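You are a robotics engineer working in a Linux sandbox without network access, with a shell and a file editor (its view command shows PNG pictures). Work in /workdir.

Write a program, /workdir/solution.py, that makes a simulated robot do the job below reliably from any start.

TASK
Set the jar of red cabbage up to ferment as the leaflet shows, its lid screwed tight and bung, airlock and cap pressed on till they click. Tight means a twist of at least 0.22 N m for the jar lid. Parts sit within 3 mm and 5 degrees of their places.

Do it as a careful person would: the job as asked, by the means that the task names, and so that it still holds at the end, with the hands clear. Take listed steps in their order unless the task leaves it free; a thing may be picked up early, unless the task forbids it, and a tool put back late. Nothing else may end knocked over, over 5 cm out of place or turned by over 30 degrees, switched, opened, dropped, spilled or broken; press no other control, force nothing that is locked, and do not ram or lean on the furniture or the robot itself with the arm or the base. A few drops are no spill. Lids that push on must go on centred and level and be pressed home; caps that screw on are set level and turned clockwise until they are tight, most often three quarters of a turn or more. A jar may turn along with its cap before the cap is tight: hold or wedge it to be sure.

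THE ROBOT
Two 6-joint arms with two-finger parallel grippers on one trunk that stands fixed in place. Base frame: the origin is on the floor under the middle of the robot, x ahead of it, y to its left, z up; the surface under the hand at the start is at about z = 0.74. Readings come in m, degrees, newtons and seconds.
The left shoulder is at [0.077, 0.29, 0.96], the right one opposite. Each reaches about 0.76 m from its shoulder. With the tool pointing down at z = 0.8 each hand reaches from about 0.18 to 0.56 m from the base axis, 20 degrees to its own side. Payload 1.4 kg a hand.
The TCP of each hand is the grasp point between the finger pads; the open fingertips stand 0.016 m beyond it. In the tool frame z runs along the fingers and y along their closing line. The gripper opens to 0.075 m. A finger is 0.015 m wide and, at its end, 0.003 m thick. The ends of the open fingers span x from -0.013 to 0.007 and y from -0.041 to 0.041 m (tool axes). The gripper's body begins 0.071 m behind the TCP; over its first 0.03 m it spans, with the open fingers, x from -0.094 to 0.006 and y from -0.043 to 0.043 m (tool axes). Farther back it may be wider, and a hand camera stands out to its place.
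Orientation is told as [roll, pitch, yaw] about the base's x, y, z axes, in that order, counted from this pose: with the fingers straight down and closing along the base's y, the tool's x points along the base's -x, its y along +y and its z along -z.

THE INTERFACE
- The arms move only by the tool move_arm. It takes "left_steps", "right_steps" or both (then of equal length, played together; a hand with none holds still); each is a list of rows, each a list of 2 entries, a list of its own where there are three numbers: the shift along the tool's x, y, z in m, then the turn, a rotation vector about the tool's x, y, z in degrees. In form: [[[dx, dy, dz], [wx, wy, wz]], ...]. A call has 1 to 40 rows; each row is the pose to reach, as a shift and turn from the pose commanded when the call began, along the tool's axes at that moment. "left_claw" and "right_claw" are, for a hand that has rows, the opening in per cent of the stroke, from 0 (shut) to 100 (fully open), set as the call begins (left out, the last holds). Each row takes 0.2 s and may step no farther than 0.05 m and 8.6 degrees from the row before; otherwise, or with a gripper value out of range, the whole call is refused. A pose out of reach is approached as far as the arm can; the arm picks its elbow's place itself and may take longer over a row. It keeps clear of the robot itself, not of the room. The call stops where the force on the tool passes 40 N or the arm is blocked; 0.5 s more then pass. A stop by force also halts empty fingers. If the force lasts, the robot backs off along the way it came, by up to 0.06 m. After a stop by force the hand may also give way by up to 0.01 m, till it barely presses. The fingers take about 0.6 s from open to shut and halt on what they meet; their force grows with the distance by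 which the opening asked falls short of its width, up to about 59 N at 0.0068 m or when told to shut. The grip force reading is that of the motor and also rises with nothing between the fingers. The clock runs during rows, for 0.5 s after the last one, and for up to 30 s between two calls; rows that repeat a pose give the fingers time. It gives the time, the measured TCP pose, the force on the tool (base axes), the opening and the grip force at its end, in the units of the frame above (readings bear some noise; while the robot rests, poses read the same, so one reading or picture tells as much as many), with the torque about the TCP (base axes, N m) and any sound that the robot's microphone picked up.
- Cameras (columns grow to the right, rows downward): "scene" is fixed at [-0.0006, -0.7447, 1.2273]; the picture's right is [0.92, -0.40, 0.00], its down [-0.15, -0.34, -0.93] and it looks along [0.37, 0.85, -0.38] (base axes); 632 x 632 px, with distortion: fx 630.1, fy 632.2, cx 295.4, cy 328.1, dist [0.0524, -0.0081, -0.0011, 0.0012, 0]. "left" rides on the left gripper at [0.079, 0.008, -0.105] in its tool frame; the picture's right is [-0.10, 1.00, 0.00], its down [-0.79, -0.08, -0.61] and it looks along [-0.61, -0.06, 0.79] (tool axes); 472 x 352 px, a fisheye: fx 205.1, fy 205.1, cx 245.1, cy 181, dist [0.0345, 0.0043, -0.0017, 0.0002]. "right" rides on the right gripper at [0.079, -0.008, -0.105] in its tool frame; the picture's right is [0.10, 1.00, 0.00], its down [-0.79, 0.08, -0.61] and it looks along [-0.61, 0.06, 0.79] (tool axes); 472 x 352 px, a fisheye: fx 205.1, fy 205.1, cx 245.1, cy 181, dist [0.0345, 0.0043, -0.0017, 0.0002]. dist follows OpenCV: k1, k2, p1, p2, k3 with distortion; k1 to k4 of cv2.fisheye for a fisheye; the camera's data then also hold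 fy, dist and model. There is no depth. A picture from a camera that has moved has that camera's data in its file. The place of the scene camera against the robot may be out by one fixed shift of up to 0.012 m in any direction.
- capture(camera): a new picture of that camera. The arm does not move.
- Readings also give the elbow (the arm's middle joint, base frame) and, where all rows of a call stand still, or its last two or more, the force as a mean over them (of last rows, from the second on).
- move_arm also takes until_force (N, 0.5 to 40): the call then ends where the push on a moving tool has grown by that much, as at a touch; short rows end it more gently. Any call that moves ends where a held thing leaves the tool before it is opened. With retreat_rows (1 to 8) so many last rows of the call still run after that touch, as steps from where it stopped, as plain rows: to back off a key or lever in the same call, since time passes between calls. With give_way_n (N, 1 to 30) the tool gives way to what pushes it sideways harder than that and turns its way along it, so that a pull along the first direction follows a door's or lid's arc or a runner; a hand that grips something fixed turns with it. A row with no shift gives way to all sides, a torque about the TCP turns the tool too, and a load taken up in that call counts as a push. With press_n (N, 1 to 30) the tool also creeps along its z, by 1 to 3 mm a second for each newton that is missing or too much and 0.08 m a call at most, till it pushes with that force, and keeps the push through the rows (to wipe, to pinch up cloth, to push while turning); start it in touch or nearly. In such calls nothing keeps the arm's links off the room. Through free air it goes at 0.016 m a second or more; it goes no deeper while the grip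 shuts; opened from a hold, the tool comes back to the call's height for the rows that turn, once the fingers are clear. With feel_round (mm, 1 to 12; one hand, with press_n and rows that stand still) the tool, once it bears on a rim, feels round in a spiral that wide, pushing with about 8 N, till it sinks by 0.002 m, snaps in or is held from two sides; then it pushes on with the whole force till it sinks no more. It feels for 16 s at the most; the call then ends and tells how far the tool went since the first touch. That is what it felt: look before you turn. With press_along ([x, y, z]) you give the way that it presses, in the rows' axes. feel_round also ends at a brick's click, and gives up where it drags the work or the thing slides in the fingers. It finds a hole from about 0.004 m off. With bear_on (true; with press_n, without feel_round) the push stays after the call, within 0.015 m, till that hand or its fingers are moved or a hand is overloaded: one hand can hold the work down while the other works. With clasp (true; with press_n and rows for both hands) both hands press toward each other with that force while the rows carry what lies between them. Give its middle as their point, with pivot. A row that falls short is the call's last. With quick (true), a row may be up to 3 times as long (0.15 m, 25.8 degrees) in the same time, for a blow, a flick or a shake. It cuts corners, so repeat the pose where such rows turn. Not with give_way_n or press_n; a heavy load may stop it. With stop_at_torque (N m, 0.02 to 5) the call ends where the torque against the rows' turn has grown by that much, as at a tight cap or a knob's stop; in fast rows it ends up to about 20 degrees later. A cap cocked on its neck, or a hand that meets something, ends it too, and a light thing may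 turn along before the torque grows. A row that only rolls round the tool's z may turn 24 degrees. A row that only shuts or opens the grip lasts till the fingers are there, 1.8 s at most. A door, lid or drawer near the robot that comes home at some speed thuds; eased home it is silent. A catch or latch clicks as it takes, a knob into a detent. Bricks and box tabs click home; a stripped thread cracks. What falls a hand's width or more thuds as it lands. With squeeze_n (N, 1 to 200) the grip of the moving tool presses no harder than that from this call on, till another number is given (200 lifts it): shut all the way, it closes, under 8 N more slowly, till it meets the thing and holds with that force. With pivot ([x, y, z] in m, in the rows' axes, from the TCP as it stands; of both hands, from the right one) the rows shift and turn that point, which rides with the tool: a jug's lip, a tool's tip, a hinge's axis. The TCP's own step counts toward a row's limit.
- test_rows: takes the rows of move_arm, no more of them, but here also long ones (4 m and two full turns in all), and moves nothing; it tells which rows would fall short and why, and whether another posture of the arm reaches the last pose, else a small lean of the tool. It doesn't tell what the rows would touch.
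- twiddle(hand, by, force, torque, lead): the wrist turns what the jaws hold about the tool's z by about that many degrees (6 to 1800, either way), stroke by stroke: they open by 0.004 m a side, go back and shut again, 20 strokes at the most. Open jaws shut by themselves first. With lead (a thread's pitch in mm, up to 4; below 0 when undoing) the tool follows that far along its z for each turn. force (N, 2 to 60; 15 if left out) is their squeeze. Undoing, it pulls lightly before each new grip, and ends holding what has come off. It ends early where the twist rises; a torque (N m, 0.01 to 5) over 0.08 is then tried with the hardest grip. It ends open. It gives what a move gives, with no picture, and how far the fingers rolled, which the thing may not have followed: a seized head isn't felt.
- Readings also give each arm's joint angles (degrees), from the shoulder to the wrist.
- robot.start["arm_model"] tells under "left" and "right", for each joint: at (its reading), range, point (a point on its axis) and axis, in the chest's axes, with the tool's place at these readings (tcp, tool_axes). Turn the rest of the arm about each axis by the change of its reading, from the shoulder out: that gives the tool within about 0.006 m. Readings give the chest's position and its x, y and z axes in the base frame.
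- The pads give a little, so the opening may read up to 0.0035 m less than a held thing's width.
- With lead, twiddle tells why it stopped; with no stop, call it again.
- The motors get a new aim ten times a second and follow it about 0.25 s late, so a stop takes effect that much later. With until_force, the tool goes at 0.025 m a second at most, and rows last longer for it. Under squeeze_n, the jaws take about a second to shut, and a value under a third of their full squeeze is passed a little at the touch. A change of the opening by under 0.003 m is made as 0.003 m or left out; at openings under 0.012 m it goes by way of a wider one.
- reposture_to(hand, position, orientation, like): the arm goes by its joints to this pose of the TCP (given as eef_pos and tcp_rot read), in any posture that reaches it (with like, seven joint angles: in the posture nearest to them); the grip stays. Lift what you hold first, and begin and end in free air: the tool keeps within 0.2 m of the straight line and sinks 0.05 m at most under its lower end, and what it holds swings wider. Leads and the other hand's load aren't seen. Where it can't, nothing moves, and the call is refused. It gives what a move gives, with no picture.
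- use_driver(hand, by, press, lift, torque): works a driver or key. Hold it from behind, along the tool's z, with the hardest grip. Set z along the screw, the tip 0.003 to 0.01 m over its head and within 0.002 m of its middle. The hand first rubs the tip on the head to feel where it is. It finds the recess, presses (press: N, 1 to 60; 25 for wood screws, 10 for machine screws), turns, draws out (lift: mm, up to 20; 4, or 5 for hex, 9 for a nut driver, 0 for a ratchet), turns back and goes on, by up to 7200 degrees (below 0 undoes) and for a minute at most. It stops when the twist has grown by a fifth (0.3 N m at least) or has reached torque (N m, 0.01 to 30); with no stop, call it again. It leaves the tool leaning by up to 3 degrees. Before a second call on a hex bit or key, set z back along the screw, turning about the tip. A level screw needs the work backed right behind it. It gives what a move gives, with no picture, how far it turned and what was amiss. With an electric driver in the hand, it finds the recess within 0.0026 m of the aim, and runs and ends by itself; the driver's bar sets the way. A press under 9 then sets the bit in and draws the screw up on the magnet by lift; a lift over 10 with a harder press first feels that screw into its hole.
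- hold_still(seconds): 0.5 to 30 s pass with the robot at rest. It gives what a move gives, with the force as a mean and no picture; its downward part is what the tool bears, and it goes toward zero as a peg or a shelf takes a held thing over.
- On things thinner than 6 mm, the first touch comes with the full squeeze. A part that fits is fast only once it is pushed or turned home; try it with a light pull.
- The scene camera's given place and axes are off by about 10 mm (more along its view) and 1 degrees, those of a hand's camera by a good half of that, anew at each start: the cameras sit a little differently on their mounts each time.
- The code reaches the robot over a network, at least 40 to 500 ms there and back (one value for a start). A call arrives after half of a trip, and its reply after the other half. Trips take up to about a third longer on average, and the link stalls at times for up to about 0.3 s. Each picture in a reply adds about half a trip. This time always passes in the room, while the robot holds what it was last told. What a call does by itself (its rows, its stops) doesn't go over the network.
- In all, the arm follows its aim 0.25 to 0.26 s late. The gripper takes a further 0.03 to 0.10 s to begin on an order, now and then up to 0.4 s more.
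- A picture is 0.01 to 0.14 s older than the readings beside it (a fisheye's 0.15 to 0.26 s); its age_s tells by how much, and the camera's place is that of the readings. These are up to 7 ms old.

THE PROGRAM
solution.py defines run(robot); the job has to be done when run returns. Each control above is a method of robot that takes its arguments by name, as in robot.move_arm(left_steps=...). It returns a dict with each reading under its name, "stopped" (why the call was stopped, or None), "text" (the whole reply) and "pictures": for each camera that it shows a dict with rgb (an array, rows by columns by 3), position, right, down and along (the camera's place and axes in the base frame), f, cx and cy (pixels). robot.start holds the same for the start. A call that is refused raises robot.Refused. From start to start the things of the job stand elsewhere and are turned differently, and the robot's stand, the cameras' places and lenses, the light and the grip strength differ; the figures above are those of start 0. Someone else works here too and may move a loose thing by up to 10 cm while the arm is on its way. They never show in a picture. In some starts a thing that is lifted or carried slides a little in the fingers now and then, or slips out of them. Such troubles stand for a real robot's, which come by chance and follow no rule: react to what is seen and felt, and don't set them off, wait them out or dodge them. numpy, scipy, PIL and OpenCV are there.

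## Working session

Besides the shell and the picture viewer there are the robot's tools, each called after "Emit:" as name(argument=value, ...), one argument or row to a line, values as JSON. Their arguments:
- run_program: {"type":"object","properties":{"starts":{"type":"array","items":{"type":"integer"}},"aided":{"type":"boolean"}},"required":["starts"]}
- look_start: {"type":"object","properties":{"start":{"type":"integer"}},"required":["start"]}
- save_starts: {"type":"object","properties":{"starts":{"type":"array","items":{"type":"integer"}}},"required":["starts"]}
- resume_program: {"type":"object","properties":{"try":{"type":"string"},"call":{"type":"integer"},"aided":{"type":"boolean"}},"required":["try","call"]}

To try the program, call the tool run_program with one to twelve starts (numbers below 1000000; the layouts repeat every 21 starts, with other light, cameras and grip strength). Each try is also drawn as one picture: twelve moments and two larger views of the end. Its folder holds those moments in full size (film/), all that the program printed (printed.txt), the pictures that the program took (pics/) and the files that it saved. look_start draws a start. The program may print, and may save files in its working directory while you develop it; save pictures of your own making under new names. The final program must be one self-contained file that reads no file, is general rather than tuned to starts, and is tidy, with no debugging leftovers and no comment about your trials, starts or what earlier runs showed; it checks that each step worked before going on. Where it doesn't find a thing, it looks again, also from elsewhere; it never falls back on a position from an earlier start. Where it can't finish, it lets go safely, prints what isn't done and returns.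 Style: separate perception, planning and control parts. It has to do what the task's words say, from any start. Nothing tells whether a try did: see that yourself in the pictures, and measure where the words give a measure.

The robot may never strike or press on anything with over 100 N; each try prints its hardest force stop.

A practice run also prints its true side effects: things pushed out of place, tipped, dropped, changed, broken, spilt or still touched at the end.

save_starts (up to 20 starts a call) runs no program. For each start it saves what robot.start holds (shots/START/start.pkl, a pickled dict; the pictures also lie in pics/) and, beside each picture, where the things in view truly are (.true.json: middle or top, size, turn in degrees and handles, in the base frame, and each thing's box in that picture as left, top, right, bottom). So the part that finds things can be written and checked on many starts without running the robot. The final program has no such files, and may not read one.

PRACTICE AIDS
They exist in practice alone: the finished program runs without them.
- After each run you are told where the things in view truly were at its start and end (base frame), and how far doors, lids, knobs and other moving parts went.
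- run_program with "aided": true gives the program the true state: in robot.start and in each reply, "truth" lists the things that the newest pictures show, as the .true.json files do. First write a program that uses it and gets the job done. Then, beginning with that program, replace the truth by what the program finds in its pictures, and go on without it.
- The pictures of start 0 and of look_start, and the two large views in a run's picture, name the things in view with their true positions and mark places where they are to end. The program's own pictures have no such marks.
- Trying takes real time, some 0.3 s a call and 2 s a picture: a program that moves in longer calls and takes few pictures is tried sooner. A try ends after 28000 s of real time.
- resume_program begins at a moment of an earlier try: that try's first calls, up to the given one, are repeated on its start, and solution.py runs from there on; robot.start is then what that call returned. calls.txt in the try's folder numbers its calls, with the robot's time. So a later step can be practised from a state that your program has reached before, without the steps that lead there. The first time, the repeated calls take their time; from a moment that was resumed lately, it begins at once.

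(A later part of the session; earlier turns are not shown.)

```bash
cd /workdir && cat src/00_head.py src/10_geometry.py src/20_vision.py
```

```text
"""Set a jar of red cabbage up to ferment, as its leaflet shows.

Order: pressing grid, two weights, lid (screwed tight), bung, airlock, float, cap.

The file has five parts: geometry, perception, planning, control and the task.
Lengths are in metres and angles in radians unless a name says otherwise.
"""
from collections import namedtuple
from contextlib import suppress
from functools import partial

import cv2
import numpy as np
from scipy.sparse.csgraph import dijkstra
from scipy.spatial.transform import Rotation

# =============================================================================
# Geometry: poses, the arms and the things of the job
# =============================================================================

MM = 0.001
DEG = np.pi / 180
UP = np.array([0.0, 0.0, 1.0])
TABLE_Z = 0.74

SIDES = ("left", "right")
MIRROR = {"left": 1, "right": -1}
ARM_BASE = {"left": np.array([0.06, 0.3, 0.96]), "right": np.array([0.06, -0.3, 0.96])}
JOINT_LOW = np.array([-148, -88, 2, -88, -88, -118]) * DEG
JOINT_HIGH = np.array([148, 118, 175, 88, 88, 118]) * DEG
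STRAIGHT_ELBOW = 26 * DEG
SHOULDER_OFFSET = 0.02
UPPER_ARM = 0.264
FOREARM = np.array([0.245, 0.0, 0.06])
WRIST_DROP = 0.074
WRIST_TO_TCP = np.array([-0.044, 0.0, -0.1664])
LINK_WEIGHTS = 9.8 * np.array([1.4, 1.0, 0.45, 1.1])
FINGERS_DOWN = np.diag([-1.0, 1.0, -1.0])
STROKE = 0.075
PARKED = {side: np.array([50 * MIRROR[side], -5, 90, 80, 0, 0]) * DEG for side in SIDES}

# Each round thing as it shows in a picture: a stack of cylinders (radius, bottom, top) over its origin.
SHAPES = {
    "jar": [(0.0565, 0.002, 0.011)],
    "cabbage": [(0.052, 0.011, 0.100)],
    "grid": [(0.040, 0.004, 0.0045), (0.0055, 0.0045, 0.043), (0.003, 0.043, 0.046)],
    "weight": [(0.0265, 0.0005, 0.016)],
    "lid": [(0.0518, 0.0, 0.0142), (0.023, 0.0142, 0.033)],
    "bung": [(0.009, 0.0, 0.014), (0.014, 0.014, 0.030)],
    "airlock": [(0.004, 0.0, 0.022), (0.017, 0.022, 0.080)],
    "float": [(0.011, 0.0, 0.036)],
    "sunk float": [(0.011, 0.0, 0.036)],
    "cap": [(0.0207, 0.0, 0.016)],
    "stand": [(0.037, 0.0, 0.024)],
}


def axis_rotation(axis, angle):
    """Rotation about a coordinate axis. Like most helpers here it also takes arrays of its values."""
    i, j = (axis + 1) % 3, (axis + 2) % 3
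    R = np.zeros(np.shape(angle) + (3, 3))
    R[..., axis, axis] = 1
    R[..., i, i] = R[..., j, j] = np.cos(angle)
    R[..., j, i], R[..., i, j] = np.sin(angle), -np.sin(angle)
    return R


rot_x, rot_y, rot_z = (partial(axis_rotation, axis) for axis in range(3))


def rot(vector):
    return cv2.Rodrigues(np.asarray(vector, float))[0]


def rot_vector(R):
    return Rotation.from_matrix(R).as_rotvec()


def skew(v):
    return np.array([[0, -v[2], v[1]], [v[2], 0, -v[0]], [-v[1], v[0], 0]])


def length(v):
    return np.linalg.norm(v, axis=-1)


def unit(v):
    return v / (length(v)[..., None] + 1e-12)


def wrap(angle):
    return (angle + np.pi) % (2 * np.pi) - np.pi


def heading_of(v):
    return np.arctan2(v[..., 1], v[..., 0])


def angle_between(a, b):
    return np.arccos(np.clip((unit(a) * unit(b)).sum(-1), -1, 1))


def swing(a, b):
    """The smallest rotation that takes direction a to direction b."""
    return rot(unit(np.cross(a, b)) * angle_between(a, b))


def pose(R=np.eye(3), p=(0, 0, 0)):
    T = np.zeros(np.broadcast_shapes(np.shape(R)[:-2], np.shape(p)[:-1]) + (4, 4))
    T[..., :3, :3], T[..., :3, 3], T[..., 3, 3] = R, p, 1
    return T


def inverse(T):
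    return pose(T[:3, :3].T, -T[:3, :3].T @ T[:3, 3])


def carry(T, points):
    return np.asarray(points) @ T[:3, :3].T + T[:3, 3]


def nudged(T, twist):
    """T shifted by twist[:3] and turned about its own origin by twist[3:], in its parent's axes."""
    return pose(rot(twist[3:]) @ T[..., :3, :3], T[..., :3, 3] + twist[:3])


def shifted(T, shift):
    return pose(T[..., :3, :3], T[..., :3, 3] + shift)


def twist_between(A, B):
    return np.r_[B[:3, 3] - A[:3, 3], rot_vector(B[:3, :3] @ A[:3, :3].T)]


def hand_rotation(heading, tilt):
    """Fingers that close horizontally and point down, leaning by tilt towards the heading."""
    return rot_z(heading) @ rot_y(-tilt) @ FINGERS_DOWN


def outward(side, T):
    """The level direction from an arm's base to a pose."""
    return unit((T[:3, 3] - ARM_BASE[side]) * [1, 1, 0])


def other_side(side):
    return SIDES[side == "left"]


def arm_chain(side, q):
    """Tool pose, and a point on and the direction of each joint's axis."""
    R0 = rot_z(q[..., 0])
    R1 = R0 @ rot_y(q[..., 1])
    R2 = R1 @ rot_y(q[..., 2] - np.pi / 2)
    R3 = R2 @ rot_y(q[..., 3] - np.pi / 2)
    R4 = R3 @ rot_x(q[..., 4])
    R5 = R4 @ rot_z(q[..., 5])
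    base = ARM_BASE[side] + np.zeros_like(R0[..., 0])
    shoulder = base + SHOULDER_OFFSET * R0[..., 0]
    elbow = shoulder + UPPER_ARM * R1[..., 2]
    wrist = elbow + R2 @ FOREARM
    hand = wrist - WRIST_DROP * R3[..., 2]
    points = np.stack([base, shoulder, elbow, wrist, hand, hand], -2)
    axes = np.stack([R0[..., 2], R0[..., 1], R0[..., 1], R0[..., 1], R3[..., 0], R4[..., 2]], -2)
    return pose(R5 @ FINGERS_DOWN, hand + R5 @ WRIST_TO_TCP), points, axes


def jacobian(side, q):
    """How the tool is shifted and turned by each joint."""
    tool, points, axes = arm_chain(side, q)
    return np.c_[np.cross(axes, tool[:3, 3] - points), axes].T


def load_torques(side, q, point, force):
    """Joint torques with which a point of the tool exerts a force."""
    return jacobian(side, q).T @ np.r_[force, np.cross(forward(side, q)[:3, :3] @ point, force)]


def forward(side, q):
    return arm_chain(side, q)[0]


def solve_joints(side, T):
    """Joint angles for a tool pose, whatever their limits; for one too far off, the elbow is straight."""
    R = T[..., :3, :3] @ FINGERS_DOWN
    hand = T[..., :3, 3] - R @ WRIST_TO_TCP - ARM_BASE[side]
    heading = heading_of(hand)
    M = rot_z(-heading) @ R
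    pitch = np.arctan2(M[..., 0, 2], M[..., 2, 2])
    x = length(hand[..., :2]) - SHOULDER_OFFSET + WRIST_DROP * np.sin(pitch)
    z = hand[..., 2] + WRIST_DROP * np.cos(pitch)
    forearm = length(FOREARM)
    cosine = np.clip((x * x + z * z - UPPER_ARM ** 2 - forearm ** 2) / (2 * UPPER_ARM * forearm), -1, 1)
    bend = np.arccos(cosine)
    shoulder = np.arctan2(x, z) - np.arctan2(forearm * np.sin(bend), UPPER_ARM + forearm * cosine)
    elbow = bend + np.arctan2(FOREARM[2], FOREARM[0])
    return np.stack([heading, shoulder, elbow, pitch + np.pi - shoulder - elbow,
                     np.arcsin(np.clip(-M[..., 1, 2], -1, 1)), np.arctan2(M[..., 1, 0], M[..., 1, 1])], -1)


def joint_room(q):
    """How far the joints are from their nearest limit; a nearly straight elbow counts as a limit."""
    return np.minimum(np.minimum(q - JOINT_LOW, JOINT_HIGH - q).min(-1), (q[..., 2] - STRAIGHT_ELBOW) / 2)


def gravity_torques(side, q):
    """Rough torque of the arm's own weight about each joint (N m)."""
    tool, points, axes = arm_chain(side, q)
    centres = np.concatenate([(points[..., 1:4, :] + points[..., 2:5, :]) / 2,
                              points[..., 4:5, :] + 0.055 * tool[..., None, :3, 2]], -2)
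    torques = np.zeros(np.shape(q))
    for j in range(1, 5):
        arm = LINK_WEIGHTS[j - 1:] @ (centres[..., j - 1:, :] - points[..., j:j + 1, :])
        torques[..., j] = arm[..., 0] * axes[..., j, 1] - arm[..., 1] * axes[..., j, 0]
    return torques


def height_of(kind):
    return SHAPES[kind][-1][2]


def radius_of(kind):
    return max(radius for radius, _, _ in SHAPES[kind])


def middle_of(kind, T):
    return T[:3, 3] + T[:3, 2] * height_of(kind) / 2


def is_upright(T):
    return T[2, 2] > 0.8


def is_lying(T):
    return abs(T[2, 2]) < 0.8


def standing(xy, z=TABLE_Z):
    return pose(p=(xy[0], xy[1], z))


def lying(kind, xy, yaw):
    """A thing on its side on the table, its middle over xy and its top end towards yaw."""
    R = rot_z(yaw) @ rot_y(np.pi / 2)
    return pose(R, np.r_[xy[:2], TABLE_Z + radius_of(kind)] - R[:, 2] * height_of(kind) / 2)


# =============================================================================
# Perception: pictures, outlines and the map
# =============================================================================

# Hue (degrees), its tolerance and the range of saturation, with the table's colour taken as white.
COLOURS = {
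    "jar": (182, 30, 0.12, 9), "cabbage": (-42, 38, 0.08, 9), "grid": (-100, 28, 0.03, 0.125),
    "weight": (-110, 13, 0.19, 9), "lid": (182, 25, 0.17, 9), "bung": (53, 10, 0.38, 9),
    "airlock": (-120, 28, 0.07, 0.45), "float": (80, 12, 0.28, 9), "cap": (26, 14, 0.33, 9),
    "stand": (62, 14, 0.11, 0.33), "paper": (-100, 40, 0.03, 0.13), "sunk float": (112, 32, 0.04, 0.25),
}

Edges = namedtuple("Edges", "points pixels normals")


class View:
    """One picture with its lens, split into colour channels."""

    def __init__(self, picture):
        self.rgb = picture["rgb"]
        self.focal = np.array([picture["f"], picture.get("fy", picture["f"])])
        self.centre = np.array([picture["cx"], picture["cy"]])
        self.dist = np.array(picture.get("dist", np.zeros(5)))
        self.fisheye = picture.get("model") == "fisheye"
        axes = np.array([picture["right"], picture["down"], picture["along"]]).T
        self.given_pose = pose(Rotation.from_matrix(axes).as_matrix(), picture["position"])
        self.pose = self.given_pose

    def balance(self, white):
        colour = (self.rgb / white).astype(np.float32)
        r, g, b = np.moveaxis(colour, 2, 0)
        warm, yellow = (r - g) / 2, (r + g - 2 * b) * 0.2887
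        self.linear = colour ** 2.2
        self.light = (r + g + b) / 3
        self.saturation = np.hypot(warm, yellow) / (self.light + 0.02)
        self.hue = np.degrees(np.arctan2(yellow, warm))
        self.robot = (self.light < 0.33) & (self.saturation < 0.2)
        self.hand = cv2.dilate(cv2.erode(self.robot.astype(np.uint8), np.ones((3, 3))), np.ones((7, 7))) > 0
        self.table = (self.saturation < 0.04) & (self.light > 0.55)
        self.masks = {}

    def table_colour(self):
        """Median colour of the bright pixels where the table should be; None if little shows."""
        x, y = np.meshgrid(np.arange(0.25, 0.65, 0.01), np.arange(-0.4, 0.5, 0.01))
        pixels = self.project(np.c_[x.ravel(), y.ravel(), np.full(x.size, TABLE_Z)])
        colours = self.sample(self.rgb, pixels).astype(float)
        warm = (colours[:, 0] > 1.02 * colours[:, 2]) & (colours.min(1) > 0.68 * colours.max(1))
        colours = colours[warm & (colours[:, 2] > 75)]
        if len(colours) < 60:
            return None
        light = colours.sum(1)
        return np.median(colours[light > 0.7 * np.percentile(light, 85)], 0)

    def mask(self, kind):
        if kind not in self.masks:
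            hue, tolerance, low, high = COLOURS[kind]
            darkest = 0.7 if kind in ("grid", "paper") else 0.15
            self.masks[kind] = ((np.abs((self.hue - hue + 180) % 360 - 180) < tolerance)
                                & (self.saturation > low) & (self.saturation < high)
                                & (self.light > darkest))
        return self.masks[kind]

    def pixels_of(self, X):
        """Pixels of points given in the camera's axes."""
        d = self.dist
        if self.fisheye:
            r = np.hypot(X[..., 0], X[..., 1]) + 1e-12
            t = np.arctan2(r, X[..., 2])
            scale = t * np.polyval([d[3], d[2], d[1], d[0], 1], t * t) / r
            flat = X[..., :2] * scale[..., None]
        else:
            x, y = np.moveaxis(X[..., :2] / np.maximum(X[..., 2:], 1e-3), -1, 0)
            r2 = np.minimum(x * x + y * y, 2)
            k = np.polyval([d[4], d[1], d[0], 1], r2)
            flat = np.stack([x * k + 2 * d[2] * x * y + d[3] * (r2 + 2 * x * x),
                             y * k + d[2] * (r2 + 2 * y * y) + 2 * d[3] * x * y], -1)
        return flat * self.focal + self.centre

    def rays_of(self, pixels):
        """Unit rays in the camera's axes."""
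        pixels = np.asarray(pixels, float)
        flat = (pixels - self.centre) / self.focal
        for _ in range(6):
            if self.fisheye:
                t = np.linalg.norm(flat, axis=-1, keepdims=True)
                rays = np.concatenate([unit(flat) * np.sin(t), np.cos(t)], -1)
            else:
                rays = unit(np.concatenate([flat, np.ones_like(flat[..., :1])], -1))
            flat = flat + 0.9 * (pixels - self.pixels_of(rays)) / self.focal
        return rays

    def project(self, points):
        return self.pixels_of(carry(inverse(self.pose), points))

    def on_plane(self, pixels, z):
        rays = self.rays_of(pixels) @ self.pose[:3, :3].T
        reach = (z - self.pose[2, 3]) / np.minimum(rays[..., 2:], -1e-3)
        return self.pose[:3, 3] + rays * reach

    @staticmethod
    def sample(image, pixels):
        """Interpolated values of an image; zero outside it."""
        if image.dtype == bool:
            image = image.astype(np.float32)
        flat = np.clip(pixels.reshape(-1, 2), -9, 9999).astype(np.float32)
        padded = np.resize(flat, (-(-max(len(flat), 1) // 256), 256, 2))
        values = cv2.remap(image, padded, None, cv2.INTER_LINEAR)
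        values = values.reshape(-1, *image.shape[2:])[:len(flat)]
        return values.reshape(*pixels.shape[:-1], *image.shape[2:])


def ray_depths(shape, origin, rays):
    """Distance along each ray to a stack of cylinders, in the stack's axes; infinite for a miss."""
    depth = np.full(len(rays), np.inf)
    a = rays[:, 0] ** 2 + rays[:, 1] ** 2 + 1e-12
    b = rays[:, :2] @ origin[:2]
    rise = np.where(np.abs(rays[:, 2]) < 1e-9, 1e-9, rays[:, 2])
    for radius, bottom, top in shape:
        gap = b * b - a * (origin[:2] @ origin[:2] - radius ** 2)
        root = np.sqrt(np.maximum(gap, 0))
        ends = np.sort([(bottom - origin[2]) / rise, (top - origin[2]) / rise], 0)
        enter, leave = np.maximum((-b - root) / a, ends[0]), np.minimum((root - b) / a, ends[1])
        depth = np.minimum(depth, np.where((gap > 0) & (leave > np.maximum(enter, 0)), enter, np.inf))
    return depth


def rim_points(radius, z, count):
    a = np.arange(count) * 2 * np.pi / count
    points = np.c_[radius * np.cos(a), radius * np.sin(a), np.full(count, z)]
    return points, np.c_[-np.sin(a), np.cos(a), np.zeros(count)]


def outline(view, shape, T):
    """Points on the silhouette of a shape at pose T in the camera: own axes, pixels, outward normals."""
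    eye = inverse(T)[:3, 3]
    distance, aside = np.linalg.norm(eye), np.hypot(eye[0], eye[1])
    density = view.focal[0] / distance / 1.5
    parts = []
    for radius, bottom, top in shape:
        count = int(np.clip(2 * np.pi * radius * density, 12, 140))
        parts += [rim_points(radius, z, count) for z in (bottom, top)]
        if aside > radius:
            count = int(np.clip((top - bottom) * density * aside / distance, 1, 40))
            heights = bottom + (top - bottom) * (np.arange(count) + 0.5) / count
            for a in np.arctan2(eye[1], eye[0]) + np.array([-1, 1]) * np.arccos(radius / aside):
                points = np.outer(heights, UP) + radius * np.array([np.cos(a), np.sin(a), 0])
                parts.append((points, np.tile(UP, (count, 1))))
    points, tangents = (np.vstack(column) for column in zip(*parts))
    pixels = view.pixels_of(carry(T, points))
    normals = unit(view.pixels_of(carry(T, points + 1e-4 * tangents)) - pixels) @ [[0, -1], [1, 0]]
    beside = view.rays_of(np.vstack([pixels + 0.3 * normals, pixels - 0.3 * normals])) @ T[:3, :3]
    ahead, behind = np.isfinite(ray_depths(shape, eye, beside)).reshape(2, -1)
    normals[ahead] *= -1
    keep = ahead != behind
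    return points[keep], pixels[keep], normals[keep]


def search_lines(pixels, normals, reach):
    offsets = np.arange(-reach - 3, reach + 3.01, 0.5)
    return offsets, pixels[:, None] + normals[:, None] * offsets[:, None]


def steepest_rise(offsets, profiles, inside, outside, least):
    """Offset of the best rising step between an inside and an outside in each profile, and if it has one."""
    slope = np.zeros_like(profiles)
    slope[:, 2:-2] = profiles[:, 4:] + profiles[:, 3:-1] - profiles[:, 1:-3] - profiles[:, :-4]
    valid = np.zeros(profiles.shape, bool)
    valid[:, 6:-6] = inside[:, :-12] & outside[:, 12:] & outside[:, 10:-2]
    valid[:, 1:-1] &= (slope[:, 1:-1] >= slope[:, 2:]) & (slope[:, 1:-1] >= slope[:, :-2])
    best = np.argmax(slope * valid * (1 - 0.5 * np.abs(offsets) / offsets[-1]), 1).clip(3, len(offsets) - 4)
    rows, near = np.arange(len(profiles)), np.arange(-3, 4)
    peak = slope[rows[:, None], best[:, None] + near]
    peak = np.maximum(peak - 0.6 * peak[:, 3:4], 0)
    offset = offsets[best] + 0.5 * (peak @ near) / (peak.sum(1) + 1e-9)
    return offset, valid[rows, best] & (slope[rows, best] > least)


def edge_profiles(view, kind, lines):
    """Along each line of pixels, a value that rises where a thing ends, and which pixels are the thing's."""
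    colours = view.sample(view.linear, lines)
    if kind == "airlock":
        warmth = np.log((colours[..., 0] + 0.01) / (colours[..., 2] + 0.01))
        step = warmth - np.median(warmth[:, -4:], 1, keepdims=True)
        return 0.4 * np.clip(step, -0.45, 0.1), (step < -0.2) & (warmth < -0.25)
    own = view.sample(view.mask(kind), lines) > 0.5
    if kind == "sunk float":
        return 0.4 * np.log((colours[..., 2] + 0.01) / (colours[..., 1] + 0.01)), own
    if kind == "grid" or not own.any():
        return -0.6 * colours[..., 2], own
    deep = own[:, :-4] & own[:, 4:]
    tint = unit(np.median(unit(colours[:, :-4][deep] if deep.any() else colours[own]), 0))
    return np.linalg.norm(colours - (colours @ tint)[..., None] * tint, axis=2), own


def find_edges(view, kind, T, reach, others=()):
    """Measured silhouette of a thing expected at pose T in the camera; others may hide parts of it.

    Also returns how many of its points should be in sight and how many of these were found.
    """
    points, pixels, normals = outline(view, SHAPES[kind], T)
    shown = (view.sample(view.light, pixels + 3 * normals) > 0.05) & (view.sample(view.hand, pixels) < 0.5)
    X = carry(T, points)
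    for shape, other in others:
        back = inverse(other)
        rays = view.rays_of(pixels[shown] + normals[shown]) @ other[:3, :3]
        shown[shown] = ray_depths(shape, back[:3, 3], rays) > np.linalg.norm(X[shown], axis=1) - 2 * MM
    points, pixels, normals = points[shown], pixels[shown], normals[shown]
    offsets, lines = search_lines(pixels, normals, reach)
    if len(points) < 10:
        return None, (len(points), 0)
    profiles, own = edge_profiles(view, kind, lines)
    clear = ~own & (view.sample(view.robot, lines) < 0.3) & (view.sample(view.light, lines) > 0.1)
    offset, found = steepest_rise(offsets, profiles, own, clear, 0.08)
    edges = Edges(points[found], (pixels + normals * offset[:, None])[found], normals[found])
    return edges if found.sum() >= 10 and found.mean() > 0.2 else None, (len(points), found.sum())


def edge_misfit(view, edges, T):
    return ((view.pixels_of(carry(T, edges.points)) - edges.pixels) * edges.normals).sum(1)


def edge_information(view, edges, T, tolerance, slack=0.15):
    """Normal equations of the edges for a nudge of the pose T, in the camera's axes.

    The outline as a whole may be shifted, swollen, tapered or stretched by about slack pixels.
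    """
    X = carry(T, edges.points)
    misfit = edge_misfit(view, edges, T)
    moved = view.pixels_of(X[None] + 1e-6 * np.eye(3)[:, None]) - view.pixels_of(X)
    gradient = (moved * edges.normals).sum(2).T / 1e-6
    heights = edges.points[:, 2] - edges.points[:, 2].mean()
    warps = np.c_[edges.normals, np.ones(len(X)), heights / (heights.std() + 2 * MM),
                  np.abs(gradient @ T[:3, 2]) / length(gradient)]
    J = np.c_[gradient, np.cross(X - T[:3, 3], gradient), warps]
    weights = 1 / (1 + (misfit / tolerance) ** 2) ** 2 / max(tolerance, 0.6) ** 2
    H, g = J.T * weights @ J, J.T * weights @ misfit
    gain = np.linalg.solve(H[6:, 6:] + np.eye(5) / slack ** 2, H[6:, :6]).T
    return H[:6, :6] - gain @ H[6:, :6], g[:6] - gain @ g[6:]


def finger_outline(opening):
    """The outer and inner edge of each finger as the hand's camera sees them, with the side that is free."""
    z_outer, z_inner = np.linspace(13, -44, 40), np.linspace(16, -20, 20)
    thickness = np.interp(-z_outer, np.arange(-16, 49, 8), [2.4, 3.6, 5, 6.2, 8.1, 11.6, 14.8, 18, 21.2])
    flare = np.interp(-z_inner, np.arange(-16, 25, 10), [-5.3, -14.9, -22.4, -28.5, -37.3])
    half = opening / 2 / MM
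    for side in (-1, 1):
        yield np.c_[7 + 0.0091 * (16 - z_outer), side * (half + thickness), z_outer] * MM, side
        x, z = np.r_[np.linspace(3, -5.3, 6)[:-1], flare], np.r_[np.full(5, 16), z_inner]
        yield np.c_[x, np.full(25, side * (half + 0.4)), z] * MM, -side


def calibrate_mount(views, opening, given):
    """True pose of a hand's camera in the tool, from where its pictures show the fingers."""
    tool, total = inverse(given), np.zeros(6)
    prior = np.diag(1 / np.repeat([5 * MM, 0.35 * DEG], 3) ** 2)
    for reach in (16, 12, 8, 5, 3, 2, 2):
        sightings = []
        for view in views:
            parts = []
            for points, side in finger_outline(opening):
                pixels = view.pixels_of(carry(tool, points))
                normals = unit(np.gradient(pixels, axis=0)) @ [[0, -1], [1, 0]]
                normals *= np.sign(normals[:, :1]) * side
                offsets, lines = search_lines(pixels, normals, reach)
                light = view.sample(view.linear, lines).mean(2)
                offset, found = steepest_rise(offsets, light, light < 0.09, light > 0.15, 0.05)
                parts.append((points[found], (pixels + normals * offset[:, None])[found], normals[found]))
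            sightings.append((view, Edges(*(np.vstack(column) for column in zip(*parts)))))
        for _ in range(3):
            H, g = prior.copy(), prior @ total
            for view, edges in sightings:
                information, pull = edge_information(view, edges, tool, reach / 2.5)
                H, g = H + information, g + pull
            total = total - np.linalg.solve(H, g)
            tool = nudged(inverse(given), total)
    return inverse(tool)


def silhouette(view, kind, T):
    """Filled outline of a thing at the base pose T, as a mask of the picture."""
    image = np.zeros(view.light.shape, np.uint8)
    for radius, bottom, top in SHAPES[kind]:
        points = np.vstack([rim_points(radius, z, 20)[0] for z in (bottom, top)])
        pixels = np.clip(view.project(carry(T, points)), -999, 1999)
        cv2.fillConvexPoly(image, cv2.convexHull((pixels * 8).astype(np.int32)), 1, shift=3)
    return image > 0


Blob = namedtuple("Blob", "pixel place size region")


def find_blobs(view, kind, smallest=0.5, largest=1.4):
    """Patches of a thing's colour that lie on the table and have about its size."""
    mask = view.mask(kind).astype(np.uint8)
    if kind in ("grid", "airlock", "cabbage"):
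        mask = cv2.morphologyEx(mask, cv2.MORPH_CLOSE, np.ones((3, 3), np.uint8))
    if kind in ("grid", "airlock", "stand"):
        mask = cv2.morphologyEx(mask, cv2.MORPH_OPEN, np.ones((3, 3), np.uint8))
    blobs = []
    for contour in cv2.findContours(mask, cv2.RETR_EXTERNAL, cv2.CHAIN_APPROX_NONE)[0]:
        moments = cv2.moments(contour)
        if moments["m00"] < 15:
            continue
        pixel = np.array([moments["m10"], moments["m01"]]) / moments["m00"]
        place = view.on_plane(pixel, TABLE_Z + blob_height(kind))
        if not (0.05 < place[0] < 0.95 and abs(place[1]) < 0.75):
            continue
        region = cv2.drawContours(np.zeros_like(mask), [contour], 0, 1, -1)
        poses = [lying(kind, place, a) for a in (0, 1.6)] if kind == "airlock" else [standing(place)]
        size = region.sum() / max(np.mean([silhouette(view, kind, T).sum() for T in poses]), 1)
        if not smallest < size < largest:
            continue
        near, far = (cv2.dilate(region, np.ones((n, n), np.uint8)) > 0 for n in (7, 11))
        if view.table[far & ~near].mean() > (0.25 if kind == "cabbage" else 0.4):
            blobs.append(Blob(pixel, place, size, region > 0))
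    return blobs


def blob_height(kind):
    """Height over the table of the point that the middle of a thing's patch shows."""
    return {"airlock": 0.017, "grid": 0.004, "cabbage": 0.055}.get(kind, height_of(kind) / 2)
```

```bash
cd /workdir && cat src/25_world.py src/28_survey.py
```

```text
# An arm's errors: joint offsets, give under its own weight, shift of its base, nudge of its tool.
ARM_ERROR_MEAN = np.r_[np.zeros(6), np.array([0.04, 0.1, 0.4, 0.8]) * DEG, np.zeros(9)]
ARM_ERROR_SPREAD = np.r_[np.array([0.6, 1, 2, 3, 1, 2.5]) * DEG, np.array([0.06, 0.3, 0.5, 0.7]) * DEG,
                         np.array([15, 2.5, 5]) * MM, [0.7 * MM] * 3, [0.3 * DEG] * 3]
PLAY_SPREAD = np.repeat([0.7 * MM, 0.15 * DEG], 3)
IN_HAND_SPREAD = np.r_[np.array([1, 0.3, 1]) * MM, np.array([0.4, 1.5, 0.4]) * DEG]
EDGE_SLACK = {"cabbage": 0.6, "airlock": 0.4, "sunk float": 0.4, "grid": 0.25, "jar": 0.25}
SHAPE_SLACK = 0.15 * MM
FOUND_SHARE = {"cabbage": 0.25, "airlock": 0.3, "sunk float": 0.3}
SCENE_SPREAD = np.repeat([12 * MM, 1 * DEG], 3)


def spread(across, height, tilt_degrees, yaw_degrees=0.01):
    """Standard deviations of a pose, from millimetres and degrees."""
    return np.r_[np.array([across, across, height]) * MM,
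                 np.array([tilt_degrees, tilt_degrees, yaw_degrees]) * DEG]


def spread_on_table(T, across):
    """Standard deviations of the pose T of a thing that rests on the table; lying, it may be turned."""
    return spread(across, 0.3, 0.3, 1.5 * across if is_lying(T) else 0.01)


class Thing:
    """A thing of the job. Its pose is in the base frame, or in the tool of the hand that holds it.

    looks names the outlines by which it is measured in pictures.
    """

    def __init__(self, kind, T):
        self.kind, self.pose, self.holder = kind, T, None
        self.looks = {"jar": ("cabbage", "jar"), "stand": ()}.get(kind, (kind,))


class Moment:
    """Pictures taken while both arms stood still at the joint readings q."""

    def __init__(self, q, views):
        self.q, self.views = q, views
        self.seen, self.counts = {}, {}

    def shares(self, name, cameras=SIDES):
        """For each outline of a thing: its kind, how many of its points were in sight and how many were found."""
        return [(kind, *counts) for (camera, other, kind), counts in self.counts.items()
                if other == name and camera in cameras]

    def shows(self, name, cameras=SIDES):
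        return any(found >= max(15, FOUND_SHARE.get(kind, 0.45) * expected)
                   for kind, expected, found in self.shares(name, cameras))

    def misses(self, name):
        """Whether the pictures should have shown a thing well, and don't."""
        expected, found = np.sum([(0, 0)] + [share[1:] for share in self.shares(name)], 0)
        return expected > 60 and found < 0.1 * expected


class World:
    """Estimates of the things' poses and of the robot's own errors, with one joint covariance."""

    def __init__(self):
        self.errors = {side: ARM_ERROR_MEAN.copy() for side in SIDES}
        self.play = {side: np.zeros(6) for side in SIDES}
        self.mounts, self.things, self.slots = {}, {}, {}
        self.scene_error = np.zeros(6)
        self.covariance = np.zeros((0, 0))
        self.leaflet, self.free_table = None, None
        for side in SIDES:
            self._reset_slot(side, ARM_ERROR_SPREAD)
        self._reset_slot("scene", SCENE_SPREAD)

    def _reset_slot(self, name, deviations):
        if name not in self.slots:
            self.slots[name] = np.arange(len(deviations)) + len(self.covariance)
            self.covariance = np.pad(self.covariance, (0, len(deviations)))
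        slot = self.slots[name]
        self.covariance[slot, :] = self.covariance[:, slot] = 0
        self.covariance[slot, slot] = deviations ** 2

    def put(self, name, T, deviations, holder=None):
        """Forget what was known about a thing's pose and start from T."""
        thing = self.things.setdefault(name, Thing(name.split()[0], T))
        thing.pose, thing.holder = T, holder
        self._reset_slot(name, deviations)

    def loosen(self, name, deviations, height=0.0):
        """Allow for a shift of a thing and a turn about the point of its axis at this height."""
        lever = np.eye(6)
        lever[:3, 3:] = skew(height * self.things[name].pose[:3, 2])
        self.covariance[np.ix_(self.slots[name], self.slots[name])] += lever * deviations ** 2 @ lever.T

    def grip(self, name, side, q, height):
        """A thing is now in a hand, whose pads have centred it and set it square."""
        T = inverse(self.tool(side, q[side])) @ self.things[name].pose
        held_point = carry(T, UP * height) * [1, 0, 1]
        R = swing(T[:3, 2], T[:3, 2] * [1, 0, 1]) @ T[:3, :3]
        self.put(name, pose(R, held_point - height * R[:, 2]), np.full(6, 1e-4), side)
        self.loosen(name, IN_HAND_SPREAD, height)

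    def let_go(self, name, q, deviations, rest=None):
        """A thing has left the hand; rest is the pose whose height and turn it has settled in."""
        T = self.pose_of(name, q)
        self.put(name, T if rest is None else pose(rest[:3, :3], np.r_[T[:2, 3], rest[2, 3]]), deviations)

    def attach(self, name, base, height, deviations):
        """A thing now stands on the axis of another one, at this height over the table."""
        self.put(name, standing(self.things[base].pose[:2, 3], TABLE_Z + height), deviations)
        own, other = self.slots[name][:2], self.slots[base][:2]
        self.covariance[own, :] += self.covariance[other, :]
        self.covariance[:, own] += self.covariance[:, other]

    def slide(self, names, deviation, shift=0.0):
        """Some things have moved together, by shift give or take a sideways deviation."""
        for name in names:
            self.things[name].pose = shifted(self.things[name].pose, shift)
        for axis in (0, 1):
            slots = [self.slots[name][axis] for name in names]
            self.covariance[np.ix_(slots, slots)] += deviation ** 2

    def set_looks(self, name, *looks):
        self.things[name].looks = looks

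    def held_by(self, side):
        return next((name for name, thing in self.things.items() if thing.holder == side), None)

    def doubt(self, name):
        return np.sqrt(np.diag(self.covariance)[self.slots[name]])

    def joint_errors(self, side, q):
        errors = self.errors[side]
        return errors[:6] + np.r_[0, errors[6:10], 0] * gravity_torques(side, q)

    def tool(self, side, q):
        """True pose of the tool when the joints read q."""
        errors = self.errors[side]
        T = forward(side, q + self.joint_errors(side, q)) @ nudged(np.eye(4), errors[13:])
        return nudged(shifted(T, errors[10:13]), self.play[side])

    def joints_for(self, side, T):
        """Joint readings at which the tool is truly at T."""
        errors = self.errors[side]
        T = shifted(nudged(T, -self.play[side]), -errors[10:13]) @ inverse(nudged(np.eye(4), errors[13:]))
        q = true_q = solve_joints(side, T)
        for _ in range(3):
            q = true_q - self.joint_errors(side, q)
        straight = true_q[..., 2:3] < STRAIGHT_ELBOW - 5 * DEG
        return np.where(straight, true_q, q)

    def pose_of(self, name, q):
        thing = self.things[name]
        return thing.pose if thing.holder is None else self.tool(thing.holder, q[thing.holder]) @ thing.pose

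    def aim_views(self, moment):
        """Give each picture of a moment the pose that the present estimates say it has."""
        for camera, view in moment.views.items():
            if camera == "scene":
                view.pose = nudged(view.given_pose, self.scene_error)
            else:
                view.pose = self.tool(camera, moment.q[camera]) @ self.mounts[camera]

    def absorb(self, moments, measure, reaches, keep=True):
        """Fit the estimates to what measure(moment, camera, poses, reach) finds in the pictures.

        measure returns {name: function of the thing's pose in the camera giving normal equations}.
        The pictures are measured anew for each reach. With keep false the covariance stays as it was.
        """
        size = len(self.covariance)
        prior = np.zeros((size + 12 * len(moments),) * 2)
        scale = np.sqrt(np.diag(self.covariance))
        prior[:size, :size] = np.linalg.inv(self.covariance / np.outer(scale, scale)) / np.outer(scale, scale)
        prior[size:, size:] = np.diag(np.tile(PLAY_SPREAD, 2 * len(moments)) ** -2.0)
        before = (dict(self.errors), self.scene_error, {n: t.pose for n, t in self.things.items()})
        plays = size + np.arange(12 * len(moments)).reshape(-1, 2, 6)
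        x = np.zeros(len(prior))
        for reach in reaches:
            slopes = [{side: self._tool_slopes(side, m.q[side]) for side in SIDES} for m in moments]
            terms = {}
            for _ in range(3):
                H, g = prior.copy(), prior @ x
                for i, moment in enumerate(moments):
                    self.play = dict(zip(SIDES, x[plays[i]]))
                    self.aim_views(moment)
                    tools = {side: self.tool(side, moment.q[side]) for side in SIDES}
                    poses = {name: thing.pose if thing.holder is None else tools[thing.holder] @ thing.pose
                             for name, thing in self.things.items()}
                    for camera, view in moment.views.items():
                        local = {name: inverse(view.pose) @ T for name, T in poses.items()}
                        if (i, camera) not in terms:
                            terms[i, camera] = measure(moment, camera, local, reach)
                        for name, equations in terms[i, camera].items():
                            A = self._pose_slopes(name, poses[name], camera, view, tools, slopes[i], plays[i], len(x))
                            information, pull = equations(local[name])
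                            H += A.T @ information @ A
                            g += A.T @ pull
                x = x - np.linalg.solve(H, g)
                self._apply(before, x)
        for i, moment in enumerate(moments):
            self.play = dict(zip(SIDES, x[plays[i]]))
            self.aim_views(moment)
        if keep:
            scale = np.sqrt(np.diag(H))
            self.covariance = (np.linalg.inv(H / np.outer(scale, scale)) / np.outer(scale, scale))[:size, :size]

    def _apply(self, before, x):
        errors, scene_error, poses = before
        self.errors = {side: errors[side] + x[self.slots[side]] for side in SIDES}
        self.scene_error = scene_error + x[self.slots["scene"]]
        for name, thing in self.things.items():
            thing.pose = nudged(poses[name], x[self.slots[name]])

    def _tool_slopes(self, side, q):
        """How the true tool pose is nudged by each of the arm's errors."""
        tool, joints = forward(side, q + self.errors[side][:6]), jacobian(side, q + self.errors[side][:6])
        give = (joints * gravity_torques(side, q))[:, 1:5]
        return np.c_[joints, give, np.eye(6)[:, :3], np.kron(np.eye(2), tool[:3, :3])]

    def _pose_slopes(self, name, T, camera, view, tools, slopes, plays, size):
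        """How a thing's pose in a camera is nudged by each unknown."""
        def lever(origin):
            return np.block([[np.eye(3), -skew(T[:3, 3] - origin)], [np.zeros((3, 3)), np.eye(3)]])

        A = np.zeros((6, size))
        holder = self.things[name].holder
        A[:, self.slots[name]] = np.kron(np.eye(2), tools[holder][:3, :3] if holder else np.eye(3))
        for side, sign in ((holder, 1), (camera, -1)):
            if side == "scene":
                A[:, self.slots[side]] = -lever(view.pose[:3, 3])
            elif side is not None:
                A[:, self.slots[side]] += sign * lever(tools[side][:3, 3]) @ slopes[side]
                A[:, plays[SIDES.index(side)]] += sign * lever(tools[side][:3, 3])
        return np.kron(np.eye(2), view.pose[:3, :3].T) @ A

    def observe(self, moments, reaches=(12, 6, 3, 2)):
        """Refine everything from the outlines in the pictures; each moment keeps what it showed."""
        def measure(moment, camera, local, reach):
            view, terms = moment.views[camera], {}
            for name, T in local.items():
                sightings = []
                for kind in self.things[name].looks:
                    edges, counts = find_edges(view, kind, T, reach, self._screens(name, kind, local))
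                    moment.counts[camera, name, kind] = np.array(counts)
                    if edges is not None:
                        sightings.append((kind, edges))
                moment.seen[camera, name] = sightings
                if sightings:
                    terms[name] = outline_equations(view, sightings, reach)
            return terms

        self.absorb(moments, measure, reaches)

    def refind_in_hand(self, name, view):
        """Start a held thing's pose anew from the slide in the fingers that best fits a picture."""
        thing = self.things[name]
        back = inverse(self.mounts[thing.holder])
        shifts = np.arange(-18, 19, 4.5) * MM
        options = [nudged(thing.pose, np.array([x, 0, z, 0, pitch * DEG, 0]))
                   for x in shifts for z in shifts for pitch in (0, -15, 15)]
        best = max(options, key=lambda T: find_edges(view, thing.kind, back @ T, 5)[1][1])
        self.put(name, best, 4 * IN_HAND_SPREAD * [1, 0.25, 1, 0.25, 1, 0.25], thing.holder)

    def _screens(self, name, kind, local):
        """Shapes and poses of the things that may hide a thing from the camera."""
        middle = middle_of(kind, local[name])
        for other, T in local.items():
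            other_kind = blob_kind(other)
            if (other == name and kind != "jar") or (kind == "sunk float" and other == "airlock"):
                continue
            centre = middle_of(other_kind, T)
            if angle_between(centre, middle) < 0.08 / length(centre) + 0.08 / length(middle):
                yield SHAPES[other_kind], T


def outline_equations(view, sightings, reach):
    def equations(T):
        shape_slack = SHAPE_SLACK * view.focal[0] / length(T[:3, 3])
        parts = [edge_information(view, edges, T, reach / 2.5, np.hypot(EDGE_SLACK.get(kind, 0.15), shape_slack))
                 for kind, edges in sightings]
        return sum(part[0] for part in parts), sum(part[1] for part in parts)
    return equations




def blob_equations(view, name, pixel, tolerance):
    """Normal equations that draw the middle of a thing to a pixel."""
    kind = blob_kind(name)
    edges = Edges(np.tile(UP * blob_height(kind), (2, 1)), np.tile(pixel, (2, 1)), np.eye(2))
    return lambda T: edge_information(view, edges, T, tolerance)


def blob_kind(name):
    return "cabbage" if name == "jar" else name.split()[0]


PARTS = ("grid", "weight 1", "weight 2", "lid", "bung", "airlock", "float", "cap")
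MAP_STEP = 0.01
MAP_X, MAP_Y = np.meshgrid(np.arange(0.0, 1.1, MAP_STEP), np.arange(-0.8, 0.8, MAP_STEP), indexing="ij")
LEAFLET_WIDTH, LEAFLET_HEIGHT, LEAFLET_LEAN = 0.42, 0.265, 0.53


def best_places(sightings, count, radius):
    """The places on the table that most pictures agree on, from one list of blobs for each picture."""
    places = np.array([blob.place[:2] for blobs in sightings for blob in blobs]).reshape(-1, 2)
    votes = np.array([np.exp(-np.log(blob.size / 0.9) ** 2 / 0.15) for blobs in sightings for blob in blobs])
    found = []
    while len(found) < count and len(places):
        closeness = np.exp(-((places[:, None] - places) ** 2).sum(2) / radius ** 2) * votes
        best = closeness[np.argmax(closeness.sum(1))]
        if best.sum() < 1.2:
            break
        found.append(best @ places / best.sum())
        keep = np.linalg.norm(places - found[-1], axis=1) > min(1.5 * radius, 0.07)
        places, votes = places[keep], votes[keep]
    return found


def build_map(world, moments):
    """Find the things that stand on the table, and calibrate the arms with them."""
    views = [view for moment in moments for view in moment.views.values()]
    names = [name for name in ("jar", "stand") + PARTS if name != "airlock"]
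    for radius, tolerances in ((0.05, (25, 10, 4)), (0.02, (6, 3))):
        for moment in moments:
            world.aim_views(moment)
        blobs = {kind: {view: find_blobs(view, kind) for view in views} for kind in map(blob_kind, names)}
        world.things = {}
        for kind, sightings in blobs.items():
            group = [name for name in names if blob_kind(name) == kind]
            for name, place in zip(group, best_places(sightings.values(), len(group), radius)):
                world.put(name, standing(place), spread(50, 0.2, 0.1))

        def measure(moment, camera, local, tolerance):
            view, terms = moment.views[camera], {}
            for name, T in local.items():
                expected = view.pixels_of(carry(T, UP * blob_height(blob_kind(name))))
                pixels = [blob.pixel for blob in blobs[blob_kind(name)][view]]
                if pixels:
                    pixel = min(pixels, key=lambda p: np.linalg.norm(p - expected))
                    terms[name] = blob_equations(view, name, pixel, tolerance * view.focal[0] / 205)
            return terms

        world.absorb(moments, measure, tolerances, keep=False)
    world.observe(moments)
    world.leaflet = find_leaflet(views)
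    world.free_table = table_map(views)


def find_on_table(world, name, views):
    """The resting pose of a thing that best fits the patches of its colour; None if none does."""
    kind = blob_kind(name)
    taken = [middle_of(thing.kind, thing.pose)[:2] for other, thing in world.things.items()
             if other != name and thing.holder is None and thing.kind in LOOKALIKES.get(kind, ())]
    sightings = {view: [blob for blob in find_blobs(view, kind, 0.45, 1.7)
                        if all(length(blob.place[:2] - place) > 0.035 for place in taken)] for view in views}
    best, found = 0.45, None
    for place in best_places(sightings.values(), 2, 0.02):
        patches = [(view, blob) for view, blobs in sightings.items() for blob in blobs
                   if length(blob.place[:2] - place) < 0.025]
        patches = sorted(patches, key=lambda patch: -patch[1].region.sum())[:5]
        for T, likelihood in resting_poses(kind, place) if patches else ():
            T, score = match_patches(kind, T, patches)
            if score * likelihood > best:
                best, found = score * likelihood, T
    return found


LOOKALIKES = {"airlock": ("weight", "grid"), "weight": ("weight",), "grid": ("airlock",), "lid": ("jar",)}


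def resting_poses(kind, place):
    """The ways in which a thing may rest at a place, each with a weight for how likely it is."""
    if kind != "airlock":
        yield standing(place), 1.0
    if kind in ("bung", "airlock", "lid"):
        yield pose(rot_x(np.pi), np.r_[place, TABLE_Z + height_of(kind)]), 0.93
    if kind in ("bung", "airlock", "float", "cap", "weight"):
        for yaw in np.arange(0, 360 if len(SHAPES[kind]) > 1 else 180, 12) * DEG:
            yield lying(kind, place, yaw), 1.0 if kind == "airlock" else 0.93


def match_patches(kind, T, patches):
    """Slide a pose over the table till its silhouettes lie on the patches; also how well they then agree."""
    shifts, height = [], TABLE_Z + blob_height(kind)
    for view, blob in patches:
        rows, columns = np.nonzero(silhouette(view, kind, T))
        if len(rows):
            shifts.append(blob.place - view.on_plane([columns.mean(), rows.mean()], height))
    T = shifted(T, np.median(shifts, 0))
    shapes = [(silhouette(view, kind, T) & ~view.robot, blob.region) for view, blob in patches]
    return T, np.mean([(shape & region).sum() / (shape | region).sum() for shape, region in shapes])


def map_layer(view, image, z):
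    return view.sample(image, view.project(np.dstack([MAP_X, MAP_Y, np.full(MAP_X.shape, z)])))


def table_map(views):
    """For each cell of the map, whether it is table top."""
    table = sum(map_layer(view, view.table, TABLE_Z) for view in views)
    other = sum(map_layer(view, ~view.table & ~view.robot, TABLE_Z) for view in views)
    return table > 0.5 * other + 0.5


def find_leaflet(views):
    """Pose of the middle of the leaflet's lower edge, with x pointing to its back; None if it isn't seen."""
    papers = [cv2.morphologyEx(view.mask("paper").astype(np.uint8), cv2.MORPH_OPEN, np.ones((3, 3))) > 0
              for view in views]
    layers = {}
    for height in (-0.02, 0.015, 0.07, 0.13, 0.19, 0.245):
        votes = [map_layer(view, paper, TABLE_Z + height) - map_layer(view, view.table, TABLE_Z + height)
                 for view, paper in zip(views, papers)]
        layers[height] = (np.mean(votes, 0) * np.sign(height)).astype(np.float32)
    best = (0.0, None)
    along = np.linspace(-0.5, 0.5, 40) * (LEAFLET_WIDTH - 0.02)
    for yaw in np.arange(-90, 91, 3) * DEG:
        score = 0
        for height, layer in layers.items():
            face = np.c_[np.full(40, height * LEAFLET_LEAN), along] @ rot_z(yaw)[:2, :2].T
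            kernel = np.zeros((61, 61), np.float32)
            np.add.at(kernel, tuple(np.round(face / MAP_STEP).astype(int).T + 30), 1 / 40)
            score = score + cv2.filter2D(layer, -1, kernel, borderType=cv2.BORDER_CONSTANT)
        cell = np.unravel_index(np.argmax(score), score.shape)
        if score[cell] > best[0]:
            best = (score[cell], pose(rot_z(yaw), (MAP_X[cell], MAP_Y[cell], TABLE_Z)))
    return best[1]
```

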